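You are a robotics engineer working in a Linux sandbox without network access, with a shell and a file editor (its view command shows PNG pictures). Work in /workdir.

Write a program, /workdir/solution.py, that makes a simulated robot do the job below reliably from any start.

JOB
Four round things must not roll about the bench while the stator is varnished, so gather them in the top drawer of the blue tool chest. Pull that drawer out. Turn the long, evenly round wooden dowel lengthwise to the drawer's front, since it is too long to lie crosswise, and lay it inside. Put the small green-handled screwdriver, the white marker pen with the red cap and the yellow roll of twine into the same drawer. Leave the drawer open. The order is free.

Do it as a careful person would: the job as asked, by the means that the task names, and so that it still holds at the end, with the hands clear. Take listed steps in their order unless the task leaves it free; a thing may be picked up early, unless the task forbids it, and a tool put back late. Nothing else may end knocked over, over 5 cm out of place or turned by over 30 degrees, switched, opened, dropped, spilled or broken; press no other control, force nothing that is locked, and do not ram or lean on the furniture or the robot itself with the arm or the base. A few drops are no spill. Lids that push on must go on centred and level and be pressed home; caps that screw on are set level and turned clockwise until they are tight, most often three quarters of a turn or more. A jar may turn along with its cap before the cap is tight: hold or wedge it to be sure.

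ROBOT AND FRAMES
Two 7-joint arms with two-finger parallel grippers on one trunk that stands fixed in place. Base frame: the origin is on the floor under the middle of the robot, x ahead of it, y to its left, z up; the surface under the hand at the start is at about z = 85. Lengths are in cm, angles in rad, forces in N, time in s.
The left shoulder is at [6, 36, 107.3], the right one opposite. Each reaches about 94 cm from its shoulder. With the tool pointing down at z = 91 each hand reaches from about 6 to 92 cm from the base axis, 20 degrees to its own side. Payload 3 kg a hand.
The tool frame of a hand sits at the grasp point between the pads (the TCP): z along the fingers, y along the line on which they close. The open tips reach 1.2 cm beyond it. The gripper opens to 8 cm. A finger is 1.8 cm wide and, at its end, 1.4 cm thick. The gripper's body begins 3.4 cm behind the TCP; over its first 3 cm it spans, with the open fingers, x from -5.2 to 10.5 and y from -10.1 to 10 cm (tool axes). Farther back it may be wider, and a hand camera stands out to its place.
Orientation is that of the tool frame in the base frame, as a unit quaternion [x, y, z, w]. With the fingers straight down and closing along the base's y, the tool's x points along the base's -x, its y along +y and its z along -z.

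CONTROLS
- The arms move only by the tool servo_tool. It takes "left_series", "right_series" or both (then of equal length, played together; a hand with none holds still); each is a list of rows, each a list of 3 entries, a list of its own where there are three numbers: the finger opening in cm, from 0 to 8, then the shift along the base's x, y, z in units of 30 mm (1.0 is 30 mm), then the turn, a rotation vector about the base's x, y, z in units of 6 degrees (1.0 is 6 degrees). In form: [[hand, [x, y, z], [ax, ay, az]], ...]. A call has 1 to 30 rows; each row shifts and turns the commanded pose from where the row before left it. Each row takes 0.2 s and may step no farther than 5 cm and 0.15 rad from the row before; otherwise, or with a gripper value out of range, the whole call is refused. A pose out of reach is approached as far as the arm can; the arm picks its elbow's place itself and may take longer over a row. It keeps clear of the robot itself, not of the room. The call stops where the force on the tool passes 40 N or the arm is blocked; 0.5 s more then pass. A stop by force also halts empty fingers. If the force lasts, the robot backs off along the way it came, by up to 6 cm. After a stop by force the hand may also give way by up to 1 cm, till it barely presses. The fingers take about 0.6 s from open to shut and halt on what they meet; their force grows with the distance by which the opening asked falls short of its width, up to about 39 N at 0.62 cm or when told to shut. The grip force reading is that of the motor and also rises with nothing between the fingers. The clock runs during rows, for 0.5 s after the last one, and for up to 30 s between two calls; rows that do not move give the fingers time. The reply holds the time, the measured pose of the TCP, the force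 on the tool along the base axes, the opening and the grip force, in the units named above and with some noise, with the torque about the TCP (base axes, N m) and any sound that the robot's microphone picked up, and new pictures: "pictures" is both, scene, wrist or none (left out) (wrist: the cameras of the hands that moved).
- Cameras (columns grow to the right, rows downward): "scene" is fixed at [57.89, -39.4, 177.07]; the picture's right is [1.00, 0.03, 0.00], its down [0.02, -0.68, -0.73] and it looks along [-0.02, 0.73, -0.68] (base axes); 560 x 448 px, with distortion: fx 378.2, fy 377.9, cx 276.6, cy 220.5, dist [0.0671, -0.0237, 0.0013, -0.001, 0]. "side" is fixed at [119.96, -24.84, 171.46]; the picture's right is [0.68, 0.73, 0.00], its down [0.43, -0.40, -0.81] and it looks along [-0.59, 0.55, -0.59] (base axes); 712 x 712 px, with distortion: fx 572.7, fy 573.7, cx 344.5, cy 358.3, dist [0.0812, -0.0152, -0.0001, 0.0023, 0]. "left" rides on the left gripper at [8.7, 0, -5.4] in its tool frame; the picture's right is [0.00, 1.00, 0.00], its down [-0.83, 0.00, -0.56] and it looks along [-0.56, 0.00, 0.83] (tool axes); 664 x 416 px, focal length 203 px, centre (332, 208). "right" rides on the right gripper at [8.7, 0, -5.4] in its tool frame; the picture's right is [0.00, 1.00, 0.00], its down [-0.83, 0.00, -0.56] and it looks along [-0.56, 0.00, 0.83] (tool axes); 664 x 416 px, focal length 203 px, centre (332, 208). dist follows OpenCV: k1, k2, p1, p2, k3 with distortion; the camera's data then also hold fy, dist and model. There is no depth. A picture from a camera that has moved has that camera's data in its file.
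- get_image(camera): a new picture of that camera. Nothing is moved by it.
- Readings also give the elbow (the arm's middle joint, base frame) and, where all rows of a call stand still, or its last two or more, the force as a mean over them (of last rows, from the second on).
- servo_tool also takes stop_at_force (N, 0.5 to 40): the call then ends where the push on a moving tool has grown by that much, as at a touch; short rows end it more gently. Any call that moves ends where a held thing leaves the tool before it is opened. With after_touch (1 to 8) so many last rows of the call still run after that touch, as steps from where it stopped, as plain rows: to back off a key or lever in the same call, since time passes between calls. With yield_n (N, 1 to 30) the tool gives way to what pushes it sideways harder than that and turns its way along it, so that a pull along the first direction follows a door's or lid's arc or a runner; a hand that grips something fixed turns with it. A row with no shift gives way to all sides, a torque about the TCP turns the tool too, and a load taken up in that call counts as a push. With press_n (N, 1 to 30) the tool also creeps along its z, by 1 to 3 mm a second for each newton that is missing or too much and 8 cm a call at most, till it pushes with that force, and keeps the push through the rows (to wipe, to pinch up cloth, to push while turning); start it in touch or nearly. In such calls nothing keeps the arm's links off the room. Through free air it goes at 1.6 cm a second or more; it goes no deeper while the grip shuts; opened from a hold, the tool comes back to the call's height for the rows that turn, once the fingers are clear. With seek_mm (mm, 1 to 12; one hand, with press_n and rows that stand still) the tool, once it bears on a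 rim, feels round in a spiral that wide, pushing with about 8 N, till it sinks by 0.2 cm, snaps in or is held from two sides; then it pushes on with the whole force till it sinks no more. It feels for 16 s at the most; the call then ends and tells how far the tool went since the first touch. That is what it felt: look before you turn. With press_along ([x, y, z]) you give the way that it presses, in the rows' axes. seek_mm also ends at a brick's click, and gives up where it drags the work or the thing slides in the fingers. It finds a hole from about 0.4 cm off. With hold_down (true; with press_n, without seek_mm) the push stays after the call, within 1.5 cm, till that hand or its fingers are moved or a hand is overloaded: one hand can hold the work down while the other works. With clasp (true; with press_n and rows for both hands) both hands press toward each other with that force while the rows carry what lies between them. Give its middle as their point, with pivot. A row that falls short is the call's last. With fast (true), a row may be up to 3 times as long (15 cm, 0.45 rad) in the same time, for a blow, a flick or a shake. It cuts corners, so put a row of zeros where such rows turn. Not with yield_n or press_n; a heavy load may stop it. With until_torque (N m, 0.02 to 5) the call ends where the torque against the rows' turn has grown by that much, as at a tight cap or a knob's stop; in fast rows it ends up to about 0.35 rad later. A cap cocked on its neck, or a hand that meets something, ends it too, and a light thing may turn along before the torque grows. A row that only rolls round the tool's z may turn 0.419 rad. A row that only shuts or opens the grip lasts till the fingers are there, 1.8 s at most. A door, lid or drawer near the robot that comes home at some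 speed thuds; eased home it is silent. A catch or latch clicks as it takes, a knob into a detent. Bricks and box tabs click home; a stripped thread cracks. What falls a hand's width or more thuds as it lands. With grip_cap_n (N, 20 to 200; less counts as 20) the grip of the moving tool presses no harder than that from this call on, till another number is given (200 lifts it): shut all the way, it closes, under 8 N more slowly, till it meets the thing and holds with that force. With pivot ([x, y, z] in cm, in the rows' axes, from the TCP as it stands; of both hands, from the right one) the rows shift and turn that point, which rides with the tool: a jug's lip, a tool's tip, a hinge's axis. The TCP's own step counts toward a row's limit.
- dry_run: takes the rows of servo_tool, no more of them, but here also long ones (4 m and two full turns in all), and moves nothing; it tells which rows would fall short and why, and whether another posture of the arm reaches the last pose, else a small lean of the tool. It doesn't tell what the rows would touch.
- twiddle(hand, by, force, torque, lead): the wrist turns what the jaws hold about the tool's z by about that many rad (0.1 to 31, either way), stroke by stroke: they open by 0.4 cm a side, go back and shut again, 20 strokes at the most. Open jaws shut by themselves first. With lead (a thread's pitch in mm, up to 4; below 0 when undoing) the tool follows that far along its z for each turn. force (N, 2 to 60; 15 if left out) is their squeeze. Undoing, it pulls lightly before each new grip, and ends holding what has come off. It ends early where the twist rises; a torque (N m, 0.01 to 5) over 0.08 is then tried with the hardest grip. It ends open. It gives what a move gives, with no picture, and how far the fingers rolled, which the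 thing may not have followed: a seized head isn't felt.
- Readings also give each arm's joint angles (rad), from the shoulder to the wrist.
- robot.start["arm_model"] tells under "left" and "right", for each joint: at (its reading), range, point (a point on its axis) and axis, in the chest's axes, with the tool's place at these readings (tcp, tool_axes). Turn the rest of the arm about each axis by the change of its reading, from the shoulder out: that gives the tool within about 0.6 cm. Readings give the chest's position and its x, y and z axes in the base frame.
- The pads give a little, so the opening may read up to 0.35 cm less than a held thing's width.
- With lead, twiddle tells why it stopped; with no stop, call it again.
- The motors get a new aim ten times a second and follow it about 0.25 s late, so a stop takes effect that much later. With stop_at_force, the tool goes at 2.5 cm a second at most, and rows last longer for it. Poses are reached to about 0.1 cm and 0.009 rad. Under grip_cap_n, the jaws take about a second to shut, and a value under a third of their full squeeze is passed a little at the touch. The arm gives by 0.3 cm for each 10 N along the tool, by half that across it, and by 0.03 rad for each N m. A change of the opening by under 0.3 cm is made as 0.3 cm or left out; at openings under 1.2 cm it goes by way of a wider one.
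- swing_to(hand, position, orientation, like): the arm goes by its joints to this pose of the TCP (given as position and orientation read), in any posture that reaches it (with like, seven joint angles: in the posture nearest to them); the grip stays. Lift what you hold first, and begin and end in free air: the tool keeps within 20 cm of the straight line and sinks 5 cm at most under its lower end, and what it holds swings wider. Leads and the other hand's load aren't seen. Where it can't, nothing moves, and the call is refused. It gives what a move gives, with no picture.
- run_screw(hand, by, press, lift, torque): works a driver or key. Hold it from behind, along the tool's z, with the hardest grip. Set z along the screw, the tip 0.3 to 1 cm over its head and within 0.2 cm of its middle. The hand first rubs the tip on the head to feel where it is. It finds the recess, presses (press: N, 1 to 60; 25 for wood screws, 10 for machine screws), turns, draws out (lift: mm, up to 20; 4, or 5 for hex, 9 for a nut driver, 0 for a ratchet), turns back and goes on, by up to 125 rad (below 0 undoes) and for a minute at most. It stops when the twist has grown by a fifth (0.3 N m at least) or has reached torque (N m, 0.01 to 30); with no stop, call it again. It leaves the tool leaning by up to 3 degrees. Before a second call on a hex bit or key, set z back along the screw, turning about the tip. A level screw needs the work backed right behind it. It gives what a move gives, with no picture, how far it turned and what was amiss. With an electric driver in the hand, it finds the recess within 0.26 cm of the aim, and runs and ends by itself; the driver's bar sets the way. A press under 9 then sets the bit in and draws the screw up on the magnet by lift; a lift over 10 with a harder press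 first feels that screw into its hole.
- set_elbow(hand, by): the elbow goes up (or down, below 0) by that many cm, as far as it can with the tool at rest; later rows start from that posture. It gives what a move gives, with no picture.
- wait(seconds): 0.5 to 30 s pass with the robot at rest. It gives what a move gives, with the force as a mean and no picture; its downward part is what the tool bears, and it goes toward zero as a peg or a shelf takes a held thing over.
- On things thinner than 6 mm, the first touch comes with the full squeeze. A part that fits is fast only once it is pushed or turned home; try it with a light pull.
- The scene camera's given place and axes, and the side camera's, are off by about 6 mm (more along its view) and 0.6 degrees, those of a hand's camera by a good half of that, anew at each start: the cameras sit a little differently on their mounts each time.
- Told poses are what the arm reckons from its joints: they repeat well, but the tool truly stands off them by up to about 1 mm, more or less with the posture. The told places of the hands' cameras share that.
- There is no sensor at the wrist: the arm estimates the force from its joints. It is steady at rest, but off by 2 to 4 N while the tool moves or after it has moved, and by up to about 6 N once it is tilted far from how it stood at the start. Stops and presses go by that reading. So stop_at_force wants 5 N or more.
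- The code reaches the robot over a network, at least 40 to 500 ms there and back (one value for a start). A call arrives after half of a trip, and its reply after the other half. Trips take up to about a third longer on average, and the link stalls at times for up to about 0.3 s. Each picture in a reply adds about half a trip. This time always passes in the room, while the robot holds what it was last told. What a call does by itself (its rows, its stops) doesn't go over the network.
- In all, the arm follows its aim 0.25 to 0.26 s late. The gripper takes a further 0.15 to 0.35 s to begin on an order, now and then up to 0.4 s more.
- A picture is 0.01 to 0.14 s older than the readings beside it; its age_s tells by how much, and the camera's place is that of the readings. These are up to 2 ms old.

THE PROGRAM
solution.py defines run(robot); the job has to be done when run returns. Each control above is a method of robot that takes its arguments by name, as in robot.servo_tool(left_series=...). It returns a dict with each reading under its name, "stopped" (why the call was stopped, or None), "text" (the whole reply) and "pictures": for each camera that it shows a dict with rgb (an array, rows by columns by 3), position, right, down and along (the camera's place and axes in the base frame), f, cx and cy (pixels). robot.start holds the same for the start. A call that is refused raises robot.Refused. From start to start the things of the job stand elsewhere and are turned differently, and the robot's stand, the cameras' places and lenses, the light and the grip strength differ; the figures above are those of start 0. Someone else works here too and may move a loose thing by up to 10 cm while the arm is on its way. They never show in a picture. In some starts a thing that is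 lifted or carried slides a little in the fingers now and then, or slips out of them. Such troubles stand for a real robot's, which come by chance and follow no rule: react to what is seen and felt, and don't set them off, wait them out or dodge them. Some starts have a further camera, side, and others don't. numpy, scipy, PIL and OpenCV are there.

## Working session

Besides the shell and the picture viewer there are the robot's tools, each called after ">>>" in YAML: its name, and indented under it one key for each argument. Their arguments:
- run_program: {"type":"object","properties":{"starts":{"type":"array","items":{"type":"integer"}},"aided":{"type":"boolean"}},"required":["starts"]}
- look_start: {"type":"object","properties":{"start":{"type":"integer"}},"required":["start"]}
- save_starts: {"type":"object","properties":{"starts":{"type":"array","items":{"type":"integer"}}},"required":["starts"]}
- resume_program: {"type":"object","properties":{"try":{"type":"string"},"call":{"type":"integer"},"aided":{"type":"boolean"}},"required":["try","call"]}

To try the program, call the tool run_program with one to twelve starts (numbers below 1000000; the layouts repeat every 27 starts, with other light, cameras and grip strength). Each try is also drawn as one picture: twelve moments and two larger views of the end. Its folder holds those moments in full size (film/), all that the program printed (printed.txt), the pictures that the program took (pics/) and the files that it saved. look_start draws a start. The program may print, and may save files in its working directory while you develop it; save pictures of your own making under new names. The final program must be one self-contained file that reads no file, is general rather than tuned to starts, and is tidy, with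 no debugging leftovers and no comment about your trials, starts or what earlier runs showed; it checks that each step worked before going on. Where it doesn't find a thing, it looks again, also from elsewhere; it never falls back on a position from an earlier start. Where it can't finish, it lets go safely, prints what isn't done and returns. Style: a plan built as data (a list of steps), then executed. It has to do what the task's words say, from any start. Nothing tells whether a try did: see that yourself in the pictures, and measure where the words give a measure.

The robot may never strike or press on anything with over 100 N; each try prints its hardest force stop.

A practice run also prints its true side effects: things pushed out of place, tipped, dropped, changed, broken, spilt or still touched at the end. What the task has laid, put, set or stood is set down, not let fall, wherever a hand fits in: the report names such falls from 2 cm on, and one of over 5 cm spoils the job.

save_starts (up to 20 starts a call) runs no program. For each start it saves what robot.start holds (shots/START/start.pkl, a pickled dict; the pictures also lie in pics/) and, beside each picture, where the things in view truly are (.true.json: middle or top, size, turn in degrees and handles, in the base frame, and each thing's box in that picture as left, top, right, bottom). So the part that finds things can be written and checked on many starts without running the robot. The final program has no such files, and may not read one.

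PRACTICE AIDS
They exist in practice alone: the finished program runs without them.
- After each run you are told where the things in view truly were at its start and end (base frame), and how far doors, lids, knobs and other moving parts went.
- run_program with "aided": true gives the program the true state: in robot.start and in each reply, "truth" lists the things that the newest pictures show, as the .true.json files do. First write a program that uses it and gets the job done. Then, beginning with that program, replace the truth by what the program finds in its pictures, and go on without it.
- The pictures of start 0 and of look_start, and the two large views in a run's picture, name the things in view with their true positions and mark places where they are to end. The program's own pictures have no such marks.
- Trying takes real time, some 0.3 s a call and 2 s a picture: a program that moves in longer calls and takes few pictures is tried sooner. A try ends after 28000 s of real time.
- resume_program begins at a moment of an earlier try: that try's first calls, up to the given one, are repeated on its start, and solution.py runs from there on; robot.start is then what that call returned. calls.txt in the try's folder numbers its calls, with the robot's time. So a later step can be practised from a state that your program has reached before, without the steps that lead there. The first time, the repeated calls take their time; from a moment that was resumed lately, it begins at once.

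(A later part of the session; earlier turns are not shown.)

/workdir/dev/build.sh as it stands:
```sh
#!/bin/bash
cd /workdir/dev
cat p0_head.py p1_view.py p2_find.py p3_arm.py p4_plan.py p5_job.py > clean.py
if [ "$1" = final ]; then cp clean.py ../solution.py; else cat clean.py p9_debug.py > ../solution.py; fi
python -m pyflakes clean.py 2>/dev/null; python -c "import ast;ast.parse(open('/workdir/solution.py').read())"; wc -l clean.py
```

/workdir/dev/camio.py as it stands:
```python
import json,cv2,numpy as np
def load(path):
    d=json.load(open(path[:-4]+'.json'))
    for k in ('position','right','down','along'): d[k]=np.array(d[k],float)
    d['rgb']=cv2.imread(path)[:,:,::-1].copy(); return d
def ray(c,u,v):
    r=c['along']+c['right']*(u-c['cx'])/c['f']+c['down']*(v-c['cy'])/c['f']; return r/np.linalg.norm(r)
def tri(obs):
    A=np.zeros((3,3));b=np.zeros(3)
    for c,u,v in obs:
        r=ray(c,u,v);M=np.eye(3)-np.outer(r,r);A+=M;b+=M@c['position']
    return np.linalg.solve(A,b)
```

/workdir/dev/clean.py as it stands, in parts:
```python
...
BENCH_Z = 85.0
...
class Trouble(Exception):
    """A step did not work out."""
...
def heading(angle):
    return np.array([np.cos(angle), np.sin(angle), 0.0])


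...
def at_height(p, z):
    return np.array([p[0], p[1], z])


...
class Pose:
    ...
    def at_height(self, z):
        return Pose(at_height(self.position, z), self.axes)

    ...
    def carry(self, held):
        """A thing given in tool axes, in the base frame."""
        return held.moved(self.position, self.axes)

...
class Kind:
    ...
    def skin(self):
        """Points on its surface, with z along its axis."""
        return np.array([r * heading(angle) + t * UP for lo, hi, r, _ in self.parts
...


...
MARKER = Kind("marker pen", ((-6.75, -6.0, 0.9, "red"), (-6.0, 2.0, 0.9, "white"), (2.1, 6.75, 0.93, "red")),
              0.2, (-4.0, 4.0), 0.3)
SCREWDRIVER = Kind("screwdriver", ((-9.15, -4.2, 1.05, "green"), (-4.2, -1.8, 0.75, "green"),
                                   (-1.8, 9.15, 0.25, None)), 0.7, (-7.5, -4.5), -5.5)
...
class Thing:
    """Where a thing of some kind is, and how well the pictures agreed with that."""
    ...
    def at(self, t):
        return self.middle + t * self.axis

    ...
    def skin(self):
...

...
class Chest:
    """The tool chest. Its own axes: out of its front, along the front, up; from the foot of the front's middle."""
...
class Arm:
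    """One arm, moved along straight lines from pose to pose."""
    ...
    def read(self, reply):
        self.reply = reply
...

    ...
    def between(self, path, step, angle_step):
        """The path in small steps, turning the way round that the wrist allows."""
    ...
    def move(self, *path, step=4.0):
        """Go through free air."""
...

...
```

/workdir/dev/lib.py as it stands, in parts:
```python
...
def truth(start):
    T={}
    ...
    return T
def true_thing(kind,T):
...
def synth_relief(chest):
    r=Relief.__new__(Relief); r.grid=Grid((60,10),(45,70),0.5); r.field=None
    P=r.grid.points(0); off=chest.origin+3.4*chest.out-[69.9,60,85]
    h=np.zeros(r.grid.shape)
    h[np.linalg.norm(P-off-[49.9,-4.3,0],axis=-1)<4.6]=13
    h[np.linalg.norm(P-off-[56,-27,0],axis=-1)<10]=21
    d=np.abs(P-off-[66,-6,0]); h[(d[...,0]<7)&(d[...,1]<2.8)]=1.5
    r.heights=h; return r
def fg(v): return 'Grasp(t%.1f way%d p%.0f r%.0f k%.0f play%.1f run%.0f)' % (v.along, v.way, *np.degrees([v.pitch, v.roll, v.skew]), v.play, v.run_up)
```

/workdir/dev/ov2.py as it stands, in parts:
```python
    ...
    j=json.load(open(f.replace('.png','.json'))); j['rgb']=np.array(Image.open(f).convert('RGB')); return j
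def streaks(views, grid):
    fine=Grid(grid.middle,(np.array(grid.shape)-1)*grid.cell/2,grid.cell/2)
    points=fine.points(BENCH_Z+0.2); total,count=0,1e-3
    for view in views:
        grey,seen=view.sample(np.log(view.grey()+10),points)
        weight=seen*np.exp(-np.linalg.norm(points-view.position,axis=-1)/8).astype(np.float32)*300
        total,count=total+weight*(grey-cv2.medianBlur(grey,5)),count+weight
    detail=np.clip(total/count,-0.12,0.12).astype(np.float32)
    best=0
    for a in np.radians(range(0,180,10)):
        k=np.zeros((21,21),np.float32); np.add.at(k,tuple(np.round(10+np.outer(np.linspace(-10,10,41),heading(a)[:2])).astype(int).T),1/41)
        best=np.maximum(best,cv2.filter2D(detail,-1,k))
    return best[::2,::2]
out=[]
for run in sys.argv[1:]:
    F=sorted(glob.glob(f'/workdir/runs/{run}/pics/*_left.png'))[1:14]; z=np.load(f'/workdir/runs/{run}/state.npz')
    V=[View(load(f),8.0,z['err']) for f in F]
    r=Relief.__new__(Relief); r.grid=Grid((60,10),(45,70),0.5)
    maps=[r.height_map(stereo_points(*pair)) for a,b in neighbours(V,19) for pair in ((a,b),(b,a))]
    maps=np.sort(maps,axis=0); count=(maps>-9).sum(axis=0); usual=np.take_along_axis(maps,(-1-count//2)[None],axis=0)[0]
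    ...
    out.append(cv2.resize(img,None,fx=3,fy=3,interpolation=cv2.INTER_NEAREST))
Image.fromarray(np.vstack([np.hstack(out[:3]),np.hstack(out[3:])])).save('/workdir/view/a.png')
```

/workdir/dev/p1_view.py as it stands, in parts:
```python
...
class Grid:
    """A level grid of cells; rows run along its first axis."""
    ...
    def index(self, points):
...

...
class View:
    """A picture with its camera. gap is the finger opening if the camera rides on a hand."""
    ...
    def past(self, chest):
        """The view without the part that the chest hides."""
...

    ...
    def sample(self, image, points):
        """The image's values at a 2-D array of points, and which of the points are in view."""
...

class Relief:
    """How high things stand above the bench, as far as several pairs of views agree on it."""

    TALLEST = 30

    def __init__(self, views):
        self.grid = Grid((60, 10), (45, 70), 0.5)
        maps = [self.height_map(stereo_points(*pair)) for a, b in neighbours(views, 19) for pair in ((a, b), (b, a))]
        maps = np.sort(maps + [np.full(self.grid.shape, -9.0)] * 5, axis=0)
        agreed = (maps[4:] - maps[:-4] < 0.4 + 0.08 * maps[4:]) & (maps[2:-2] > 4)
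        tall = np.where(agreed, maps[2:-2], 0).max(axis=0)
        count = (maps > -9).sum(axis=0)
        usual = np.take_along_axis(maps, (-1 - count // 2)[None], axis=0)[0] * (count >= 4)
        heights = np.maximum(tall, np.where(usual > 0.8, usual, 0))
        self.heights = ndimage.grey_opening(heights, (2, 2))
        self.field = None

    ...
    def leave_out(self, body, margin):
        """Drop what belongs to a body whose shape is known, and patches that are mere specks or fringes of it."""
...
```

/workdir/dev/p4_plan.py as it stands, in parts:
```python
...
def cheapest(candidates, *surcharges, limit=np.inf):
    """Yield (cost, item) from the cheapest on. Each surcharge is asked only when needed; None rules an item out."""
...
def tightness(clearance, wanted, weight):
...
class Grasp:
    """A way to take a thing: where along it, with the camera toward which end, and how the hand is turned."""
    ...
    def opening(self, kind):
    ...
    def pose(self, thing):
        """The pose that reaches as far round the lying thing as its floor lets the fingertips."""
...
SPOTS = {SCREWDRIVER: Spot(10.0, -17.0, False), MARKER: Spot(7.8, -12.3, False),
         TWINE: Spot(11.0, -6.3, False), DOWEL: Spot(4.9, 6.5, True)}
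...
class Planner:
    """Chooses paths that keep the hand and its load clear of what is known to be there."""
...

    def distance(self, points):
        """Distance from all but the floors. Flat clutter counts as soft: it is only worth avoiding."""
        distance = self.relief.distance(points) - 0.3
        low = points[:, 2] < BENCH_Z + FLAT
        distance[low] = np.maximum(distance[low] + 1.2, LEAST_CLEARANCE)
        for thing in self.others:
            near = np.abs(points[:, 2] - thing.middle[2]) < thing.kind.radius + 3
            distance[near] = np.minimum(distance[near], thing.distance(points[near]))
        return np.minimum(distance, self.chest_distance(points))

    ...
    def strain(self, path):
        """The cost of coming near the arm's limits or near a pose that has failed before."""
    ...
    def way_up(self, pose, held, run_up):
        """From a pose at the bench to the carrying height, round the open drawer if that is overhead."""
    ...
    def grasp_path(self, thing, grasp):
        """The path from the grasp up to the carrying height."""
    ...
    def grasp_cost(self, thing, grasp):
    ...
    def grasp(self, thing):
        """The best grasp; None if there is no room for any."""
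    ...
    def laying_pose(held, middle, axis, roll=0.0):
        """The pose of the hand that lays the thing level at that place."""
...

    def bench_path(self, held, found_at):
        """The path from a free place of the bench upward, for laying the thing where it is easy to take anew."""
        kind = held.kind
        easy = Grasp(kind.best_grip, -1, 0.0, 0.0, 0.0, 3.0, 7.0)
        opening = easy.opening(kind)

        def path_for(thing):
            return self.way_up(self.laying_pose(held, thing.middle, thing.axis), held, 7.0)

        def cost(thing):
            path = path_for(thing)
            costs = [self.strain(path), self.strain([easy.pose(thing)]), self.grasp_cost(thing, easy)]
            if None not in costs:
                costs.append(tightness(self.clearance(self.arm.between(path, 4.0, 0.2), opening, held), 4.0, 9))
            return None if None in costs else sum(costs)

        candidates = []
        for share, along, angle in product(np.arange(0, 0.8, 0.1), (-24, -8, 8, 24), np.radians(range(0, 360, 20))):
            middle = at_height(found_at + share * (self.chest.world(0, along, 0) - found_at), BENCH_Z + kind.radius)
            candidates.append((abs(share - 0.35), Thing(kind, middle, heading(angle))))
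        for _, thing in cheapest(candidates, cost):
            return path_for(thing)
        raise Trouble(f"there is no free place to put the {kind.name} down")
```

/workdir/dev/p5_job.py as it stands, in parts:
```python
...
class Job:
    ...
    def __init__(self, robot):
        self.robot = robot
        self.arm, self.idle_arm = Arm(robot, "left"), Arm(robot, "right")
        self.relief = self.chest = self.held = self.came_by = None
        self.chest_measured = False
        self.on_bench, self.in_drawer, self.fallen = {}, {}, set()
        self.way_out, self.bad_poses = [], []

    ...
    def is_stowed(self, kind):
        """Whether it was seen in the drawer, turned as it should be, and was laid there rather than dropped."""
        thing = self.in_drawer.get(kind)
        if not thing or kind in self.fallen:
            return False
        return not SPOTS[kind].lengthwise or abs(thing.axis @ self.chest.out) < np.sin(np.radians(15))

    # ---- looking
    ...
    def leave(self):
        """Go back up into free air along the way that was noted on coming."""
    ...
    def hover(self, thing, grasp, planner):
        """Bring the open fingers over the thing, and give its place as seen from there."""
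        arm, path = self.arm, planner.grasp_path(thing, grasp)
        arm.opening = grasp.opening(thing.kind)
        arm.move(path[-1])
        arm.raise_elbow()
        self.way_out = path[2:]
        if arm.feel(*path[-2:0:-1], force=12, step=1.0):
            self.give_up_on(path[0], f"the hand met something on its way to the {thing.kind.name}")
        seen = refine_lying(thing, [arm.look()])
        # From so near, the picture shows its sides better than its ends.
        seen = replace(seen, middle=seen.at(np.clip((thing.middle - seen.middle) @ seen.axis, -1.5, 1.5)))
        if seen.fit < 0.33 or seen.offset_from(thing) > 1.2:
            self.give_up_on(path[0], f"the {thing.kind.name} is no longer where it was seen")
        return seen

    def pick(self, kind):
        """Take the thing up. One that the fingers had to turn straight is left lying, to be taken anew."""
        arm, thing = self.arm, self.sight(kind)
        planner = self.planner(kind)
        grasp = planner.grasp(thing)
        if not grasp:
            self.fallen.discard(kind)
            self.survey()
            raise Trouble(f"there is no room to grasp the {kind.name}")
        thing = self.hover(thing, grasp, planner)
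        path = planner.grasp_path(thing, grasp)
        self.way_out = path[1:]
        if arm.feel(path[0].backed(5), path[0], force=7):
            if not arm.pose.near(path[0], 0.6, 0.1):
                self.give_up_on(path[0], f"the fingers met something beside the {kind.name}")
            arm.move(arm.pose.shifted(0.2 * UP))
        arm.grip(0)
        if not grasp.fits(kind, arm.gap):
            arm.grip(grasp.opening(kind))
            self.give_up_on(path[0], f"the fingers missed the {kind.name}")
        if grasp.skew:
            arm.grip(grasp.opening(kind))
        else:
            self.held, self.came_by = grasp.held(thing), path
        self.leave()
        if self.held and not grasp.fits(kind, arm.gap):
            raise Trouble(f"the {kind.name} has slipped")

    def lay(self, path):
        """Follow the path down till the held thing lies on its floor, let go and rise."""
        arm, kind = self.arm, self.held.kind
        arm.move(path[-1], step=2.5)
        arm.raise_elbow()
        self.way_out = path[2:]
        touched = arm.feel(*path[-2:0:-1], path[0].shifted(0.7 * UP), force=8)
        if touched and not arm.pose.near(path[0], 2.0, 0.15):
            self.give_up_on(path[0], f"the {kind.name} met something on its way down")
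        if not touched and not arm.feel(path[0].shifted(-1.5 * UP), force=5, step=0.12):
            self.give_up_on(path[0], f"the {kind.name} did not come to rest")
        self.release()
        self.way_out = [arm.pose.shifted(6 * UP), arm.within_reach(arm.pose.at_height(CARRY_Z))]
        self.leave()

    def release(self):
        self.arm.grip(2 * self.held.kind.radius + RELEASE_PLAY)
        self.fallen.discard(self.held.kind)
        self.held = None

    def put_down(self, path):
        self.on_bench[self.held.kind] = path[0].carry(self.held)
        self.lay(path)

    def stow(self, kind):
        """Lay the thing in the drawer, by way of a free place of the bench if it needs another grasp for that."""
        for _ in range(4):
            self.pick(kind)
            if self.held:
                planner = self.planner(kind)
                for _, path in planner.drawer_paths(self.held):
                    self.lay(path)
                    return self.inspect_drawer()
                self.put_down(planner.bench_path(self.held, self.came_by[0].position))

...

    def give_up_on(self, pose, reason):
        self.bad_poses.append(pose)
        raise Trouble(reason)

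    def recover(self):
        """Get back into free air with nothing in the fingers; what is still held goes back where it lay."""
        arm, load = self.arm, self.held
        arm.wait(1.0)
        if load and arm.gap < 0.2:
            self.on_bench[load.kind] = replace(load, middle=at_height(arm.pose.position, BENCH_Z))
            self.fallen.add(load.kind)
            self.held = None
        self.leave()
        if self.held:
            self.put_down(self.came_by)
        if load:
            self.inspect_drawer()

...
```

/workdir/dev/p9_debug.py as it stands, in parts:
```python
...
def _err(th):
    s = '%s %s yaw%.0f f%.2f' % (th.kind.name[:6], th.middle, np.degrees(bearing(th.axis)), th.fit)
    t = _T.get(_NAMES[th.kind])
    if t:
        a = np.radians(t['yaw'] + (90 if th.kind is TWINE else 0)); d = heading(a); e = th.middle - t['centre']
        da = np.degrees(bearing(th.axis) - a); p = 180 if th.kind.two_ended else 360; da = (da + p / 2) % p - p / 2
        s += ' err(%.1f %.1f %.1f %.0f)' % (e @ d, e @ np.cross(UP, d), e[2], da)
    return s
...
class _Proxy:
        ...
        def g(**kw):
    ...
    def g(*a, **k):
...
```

```bash
cd /workdir/dev && python - <<'E'
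s=open('p1_view.py').read()
s=s.replace('''class Relief:
    """How high things stand above the bench, as far as several pairs of views agree on it."""
''','''def streaks(views, grid):
    """The cells of the bench with a thin bright line, such as a wire that is too low to show in the relief."""
    points = Grid(grid.middle, grid.half * grid.cell, grid.cell / 2).points(BENCH_Z + 0.2)
    total, count = 0, 1e-5
    for view in views:
        grey, seen = view.sample(np.log(view.grey() + 10), points)
        weight = seen * np.exp(-np.linalg.norm(points - view.position, axis=-1) / 8)
        total, count = total + weight * (grey - cv2.medianBlur(grey, 5)), count + weight
    detail, found = np.clip(total / count, -0.12, 0.12), False
    for angle in np.radians(range(0, 180, 10)):
        line = np.zeros((21, 21))
        np.add.at(line, tuple(np.round(10 + np.outer(np.linspace(-10, 10, 41), heading(angle)[:2])).astype(int).T), 1)
        found |= cv2.filter2D(detail, -1, line / line.sum()) > 0.035
    return found[::2, ::2]


class Relief:
    """How high things stand above the bench, as far as several pairs of views agree on it, and where it is bare."""
''')
s=s.replace('''        self.heights = ndimage.grey_opening(heights, (2, 2))
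''','''        level = ndimage.binary_closing((np.abs(maps) < 0.6).sum(axis=0) >= 3, iterations=4)
        self.level_around = ndimage.distance_transform_edt(level, sampling=self.grid.cell)
        wires = ndimage.binary_dilation(streaks(views, self.grid) & (self.level_around > 1.5))
        self.heights = np.maximum(ndimage.grey_opening(heights, (2, 2)), 0.5 * wires)
''')
s=s.replace('''    def distance(self, points):
        cell = self.grid.cell
''','''    def inland(self, points):
        """How far the bench is known to be level round the points."""
        return ndimage.map_coordinates(self.level_around, self.grid.index(points).T, order=1)

    def distance(self, points):
        cell = self.grid.cell
''')
open('p1_view.py','w').write(s)

s=open('p4_plan.py').read()
a=s.index("    def bench_path(")
s=s[:a]+'''    def bench_path(self, held):
        """The path from a bare place of the bench upward, for laying the thing where it is easy to take anew."""
        kind, near = held.kind, at_height(self.arm.pose.position, BENCH_Z + held.kind.radius)
        easy = Grasp(kind.best_grip, -1, 0.0, 0.0, 0.0, 3.0, 7.0)

        def path_for(thing):
            return self.way_up(self.laying_pose(held, thing.middle, thing.axis), held, 7.0)

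        def cost_of_room(thing):
            return tightness(np.minimum(self.distance(thing.skin()), self.relief.inland(thing.skin())).min(), 4.0, 9)

        def cost_of_handling(thing):
            path = path_for(thing)
            costs = [self.strain(path), self.strain([easy.pose(thing)]), self.grasp_cost(thing, easy)]
            if None not in costs:
                clearance = self.clearance(self.arm.between(path, 4.0, 0.2), easy.opening(kind), held)
                costs.append(tightness(clearance, 3.0, 9))
            return None if None in costs else sum(costs)

        middles = Grid(near, (27, 27), 3.0).points(near[2]).reshape(-1, 3)
        candidates = [(0.02 * np.linalg.norm(middle - near), Thing(kind, middle, heading(angle)))
                      for middle in middles[self.relief.inland(middles) > 1] for angle in np.radians(range(0, 360, 20))]
        for _, thing in cheapest(candidates, cost_of_room, cost_of_handling):
            return path_for(thing)
        raise Trouble(f"there is no free place to put the {kind.name} down")
'''
open('p4_plan.py','w').write(s)

s=open('p5_job.py').read()
s=s.replace("planner.bench_path(self.held, self.came_by[0].position)","planner.bench_path(self.held)")
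s=s.replace("self.on_bench, self.in_drawer, self.fallen = {}, {}, set()","self.on_bench, self.in_drawer = {}, {}")
s=s.replace("            self.fallen.discard(kind)\n","").replace("        self.fallen.discard(self.held.kind)\n","").replace("            self.fallen.add(load.kind)\n","")
s=s.replace('''        """Whether it was seen in the drawer, turned as it should be, and was laid there rather than dropped."""
        thing = self.in_drawer.get(kind)
        if not thing or kind in self.fallen:
            return False
        return not SPOTS[kind].lengthwise or abs(thing.axis @ self.chest.out) < np.sin(np.radians(15))
''','''        """Whether it was seen in the drawer, and turned as it should be."""
        if kind not in self.in_drawer:
            return False
        return not SPOTS[kind].lengthwise or abs(self.in_drawer[kind].axis @ self.chest.out) < np.sin(np.radians(15))
''')
import re
s=re.sub(r"self\.give_up_on\(path\[0\], ",r"raise Trouble(",s)
s=s.replace('''    def give_up_on(self, pose, reason):
        self.bad_poses.append(pose)
        raise Trouble(reason)

''','')
s=s.replace('''        arm.opening = grasp.opening(thing.kind)
        arm.move(path[-1])
''','''        arm.opening, self.aim = grasp.opening(thing.kind), path[0]
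        arm.move(path[-1])
''')
s=s.replace('''        arm, kind = self.arm, self.held.kind
        arm.move(path[-1], step=2.5)
''','''        arm, kind, self.aim = self.arm, self.held.kind, path[0]
        arm.move(path[-1], step=2.5)
''')
s=s.replace('''            self.held = None
        self.leave()
        if self.held:
            self.put_down(self.came_by)''','''            self.held = None
        elif self.aim:
            self.bad_poses.append(self.aim)
        self.leave()
        if self.held:
            self.put_down(self.came_by)''')
s=s.replace("self.relief = self.chest = self.held = self.came_by = None","self.relief = self.chest = self.held = self.came_by = self.aim = None")
open('p5_job.py','w').write(s)
E
sed -i 's/r.heights=h; return r/r.heights=h; r.level_around=np.clip(P[...,0]-off[0]-35,0,10); return r/' lib.py
./build.sh; cat > ov3.py <<'E'
from lib import *
from PIL import Image
def load(f):
    j=json.load(open(f.replace('.png','.json'))); j['rgb']=np.array(Image.open(f).convert('RGB')); return j
out=[]
for run in sys.argv[1:]:
    F=sorted(glob.glob(f'/workdir/runs/{run}/pics/*_left.png'))[1:14]; z=np.load(f'/workdir/runs/{run}/state.npz')
    chest=Chest(z['origin'],float(z['angle']),17.5); T=truth(int(run.split('start')[1]))
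    V=[View(load(f),8.0,z['err']).past(replace(chest,drawn=0)) for f in F]
    t=time.time(); r=Relief(V); r.leave_out(replace(chest,drawn=0),4.0); things={k:true_thing(k,T) for k in SPOTS}
    for th in things.values(): r.leave_out(th,1.2+0.5*th.kind.radius)
    img=np.dstack([np.sqrt(r.heights/10).clip(0,1)*255,np.clip(r.level_around/4,0,1)*130,(r.heights==0.5)*255]).astype(np.uint8)
    img=cv2.resize(img,None,fx=3,fy=3,interpolation=cv2.INTER_NEAREST); t1=time.time()-t
    def line(th,c): p=[tuple(int(x) for x in (r.grid.index(th.at(s*th.kind.half_length))[::-1]+.5)*3) for s in (-1,1)]; cv2.line(img,*p,c,3); cv2.circle(img,p[0],5,c,-1)
    for th in things.values(): line(th,(255,255,255))
    arm=Arm(FakeRobot,'left')
    for k,c in ((SCREWDRIVER,(0,255,255)),(MARKER,(255,255,0))):
        P=Planner(arm,chest,r,[v for v in things.values() if v.kind is not k],[]); g=P.grasp(things[k]); arm.pose=P.grasp_path(things[k],g)[-1]; t=time.time()
        held=g.held(things[k]); p=P.bench_path(held); th=p[0].carry(held); line(th,c); print(run,k.name,fg(g),th.middle,'%.1f %.1f'%(t1,time.time()-t),fg(P.grasp(th)))
    out.append(img[30:480,210:720][::-1,::-1])
Image.fromarray(np.vstack([np.hstack(out[:3]),np.hstack(out[3:])])).save('/workdir/view/a.png')
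E
python ov3.py 012_start2019 012_start2005 012_start2013 011_start16 011_start18 012_start2022
```

```text
1505 clean.py
012_start2019 screwdriver Grasp(t4.5 way-1 p0 r0 k0 play3.0 run7) [69.66  1.67 86.05] 9.7 2.9 Grasp(t-5.5 way-1 p15 r0 k0 play3.0 run7)
012_start2019 marker pen Grasp(t0.3 way1 p0 r0 k0 play3.0 run7) [56.78 11.09 85.93] 9.7 0.0 Grasp(t0.3 way1 p0 r0 k0 play3.0 run7)
012_start2005 screwdriver Grasp(t-5.5 way1 p-15 r0 k0 play3.0 run7) [54.22  5.86 86.05] 8.5 0.1 Grasp(t-5.5 way-1 p0 r0 k0 play3.0 run7)
012_start2005 marker pen Grasp(t0.3 way1 p0 r0 k0 play3.0 run7) [41.3  13.98 85.93] 8.5 0.1 Grasp(t0.3 way1 p0 r0 k0 play3.0 run7)
012_start2013 screwdriver Grasp(t-4.5 way1 p-15 r0 k0 play3.0 run7) [47.43 10.8  86.05] 7.9 0.3 Grasp(t-5.5 way-1 p0 r0 k0 play3.0 run7)
012_start2013 marker pen Grasp(t0.3 way1 p0 r0 k0 play3.0 run7) [42.44 28.28 85.93] 7.9 0.1 Grasp(t0.3 way1 p0 r0 k0 play3.0 run7)
011_start16 screwdriver Grasp(t-5.5 way-1 p0 r0 k0 play3.0 run7) [40.54  9.85 86.05] 9.1 0.1 Grasp(t-5.5 way-1 p0 r0 k0 play3.0 run7)
011_start16 marker pen Grasp(t1.3 way-1 p15 r0 k0 play3.0 run7) [38.19 26.23 85.93] 9.1 0.3 Grasp(t0.3 way-1 p0 r0 k0 play3.0 run7)
011_start18 screwdriver Grasp(t-6.5 way-1 p0 r0 k0 play3.0 run7) [54.58 13.35 86.05] 6.7 0.1 Grasp(t-5.5 way-1 p0 r0 k0 play3.0 run7)
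011_start18 marker pen Grasp(t-3.2 way-1 p0 r0 k0 play3.0 run7) [39.75 33.06 85.93] 6.7 0.0 Grasp(t0.3 way1 p0 r0 k0 play3.0 run7)
012_start2022 screwdriver Grasp(t-7.5 way-1 p15 r0 k18 play3.0 run7) [61.79 -1.03 86.05] 6.8 0.8 Grasp(t-5.5 way-1 p0 r0 k0 play3.0 run7)
012_start2022 marker pen Grasp(t0.3 way1 p0 r0 k0 play3.0 run7) [55.47  5.78 85.93] 6.8 0.1 Grasp(t0.3 way1 p0 r0 k0 play3.0 run7)
```

View /workdir/view/a.png

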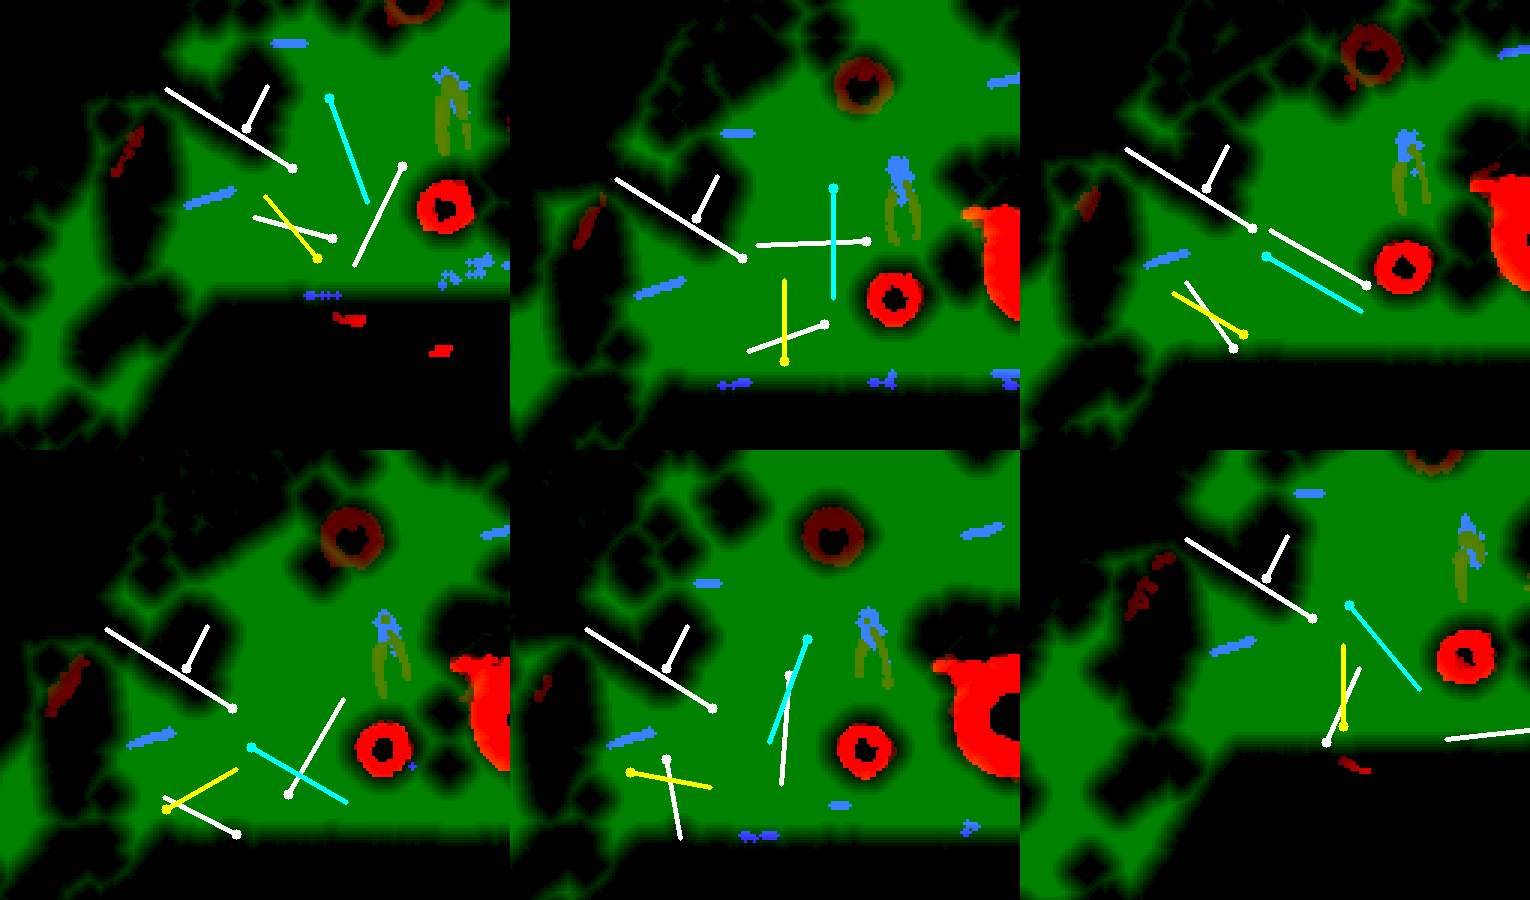

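```bash
cd /workdir/dev && ls -la && cat build.sh && wc -l p*.py clean.py ../solution.py && ls ../runs | tail -20
```

```text
total 360
drwxr-xr-x 2 agent agent  4096 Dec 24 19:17 .
drwxr-xr-x 8 agent agent  4096 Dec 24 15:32 ..
-rw-r--r-- 1 agent agent  1453 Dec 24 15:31 base.py
-rwxr-xr-x 1 agent agent   339 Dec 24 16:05 build.sh
-rw-r--r-- 1 agent agent   513 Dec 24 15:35 camio.py
-rw-r--r-- 1 agent agent 70902 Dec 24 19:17 clean.py
-rw-r--r-- 1 agent agent   496 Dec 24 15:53 common.py
-rw-r--r-- 1 agent agent   583 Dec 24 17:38 elb.py
-rw-r--r-- 1 agent agent   784 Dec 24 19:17 errs.py
-rw-r--r-- 1 agent agent  1564 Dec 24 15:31 ex1.py
-rw-r--r-- 1 agent agent  1447 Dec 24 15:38 ex2.py
-rw-r--r-- 1 agent agent  1121 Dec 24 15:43 ex3.py
-rw-r--r-- 1 agent agent  1045 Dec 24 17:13 ex4.py
-rw-r--r-- 1 agent agent   833 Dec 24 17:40 fits.py
-rw-r--r-- 1 agent agent  1108 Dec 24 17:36 inh.py
-rwxr-xr-x 1 agent agent   901 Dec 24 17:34 inhand.sh
-rwxr-xr-x 1 agent agent   257 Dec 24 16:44 lg.sh
-rw-r--r-- 1 agent agent  1499 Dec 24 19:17 lib.py
-rw-r--r-- 1 agent agent  1573 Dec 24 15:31 mv.py
-rw-r--r-- 1 agent agent  5496 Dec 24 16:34 o1
-rw-r--r-- 1 agent agent  5191 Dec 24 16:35 o2
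-rw-r--r-- 1 agent agent  1331 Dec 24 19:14 ov.py
-rw-r--r-- 1 agent agent  1827 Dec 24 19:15 ov2.py
-rw-r--r-- 1 agent agent  1664 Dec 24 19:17 ov3.py
-rw-r--r-- 1 agent agent  4582 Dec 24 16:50 p0_head.py
-rw-r--r-- 1 agent agent 14317 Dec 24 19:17 p1_view.py
-rw-r--r-- 1 agent agent 17776 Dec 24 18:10 p2_find.py
-rw-r--r-- 1 agent agent  5790 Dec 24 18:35 p3_arm.py
-rw-r--r-- 1 agent agent 14440 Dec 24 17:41 p4_plan.bak
-rw-r--r-- 1 agent agent 15009 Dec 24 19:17 p4_plan.py
-rw-r--r-- 1 agent agent 11719 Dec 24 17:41 p5_job.bak
-rw-r--r-- 1 agent agent 13428 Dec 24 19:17 p5_job.py
-rw-r--r-- 1 agent agent  7331 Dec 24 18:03 p9_debug.py
-rwxr-xr-x 1 agent agent   261 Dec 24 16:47 pk.sh
-rw-r--r-- 1 agent agent   604 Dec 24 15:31 t1.py
-rw-r--r-- 1 agent agent   671 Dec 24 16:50 t10.py
-rw-r--r-- 1 agent agent   872 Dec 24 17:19 t11.py
-rw-r--r-- 1 agent agent   906 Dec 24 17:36 t12.py
-rw-r--r-- 1 agent agent  1042 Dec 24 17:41 t13.py
-rw-r--r-- 1 agent agent  1296 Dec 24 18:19 t14.py
-rw-r--r-- 1 agent agent   630 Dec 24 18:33 t15.py
-rw-r--r-- 1 agent agent  1140 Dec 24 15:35 t2.py
-rw-r--r-- 1 agent agent   660 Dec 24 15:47 t3.py
-rw-r--r-- 1 agent agent   826 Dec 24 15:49 t4.py
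-rw-r--r-- 1 agent agent  1763 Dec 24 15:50 t5.py
-rw-r--r-- 1 agent agent  1376 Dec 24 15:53 t6.py
-rw-r--r-- 1 agent agent  1219 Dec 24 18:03 t7.py
-rw-r--r-- 1 agent agent   875 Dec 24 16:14 t8.py
-rw-r--r-- 1 agent agent   958 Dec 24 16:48 t9.py
-rw-r--r-- 1 agent agent   578 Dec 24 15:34 tile.py
#!/bin/bash
cd /workdir/dev
cat p0_head.py p1_view.py p2_find.py p3_arm.py p4_plan.py p5_job.py > clean.py
if [ "$1" = final ]; then cp clean.py ../solution.py; else cat clean.py p9_debug.py > ../solution.py; fi
python -m pyflakes clean.py 2>/dev/null; python -c "import ast;ast.parse(open('/workdir/solution.py').read())"; wc -l clean.py
   148 p0_head.py
   281 p1_view.py
   369 p2_find.py
   121 p3_arm.py
   286 p4_plan.py
   300 p5_job.py
   116 p9_debug.py
  1505 clean.py
  1621 ../solution.py
  4747 total
011_start1019
011_start1021
011_start1030
011_start1046
011_start1052
011_start1057
011_start16
011_start18
011_start19
011_start23
011_start25
011_start26
012_start2000
012_start2002
012_start2005
012_start2008
012_start2011
012_start2013
012_start2019
012_start2022
```

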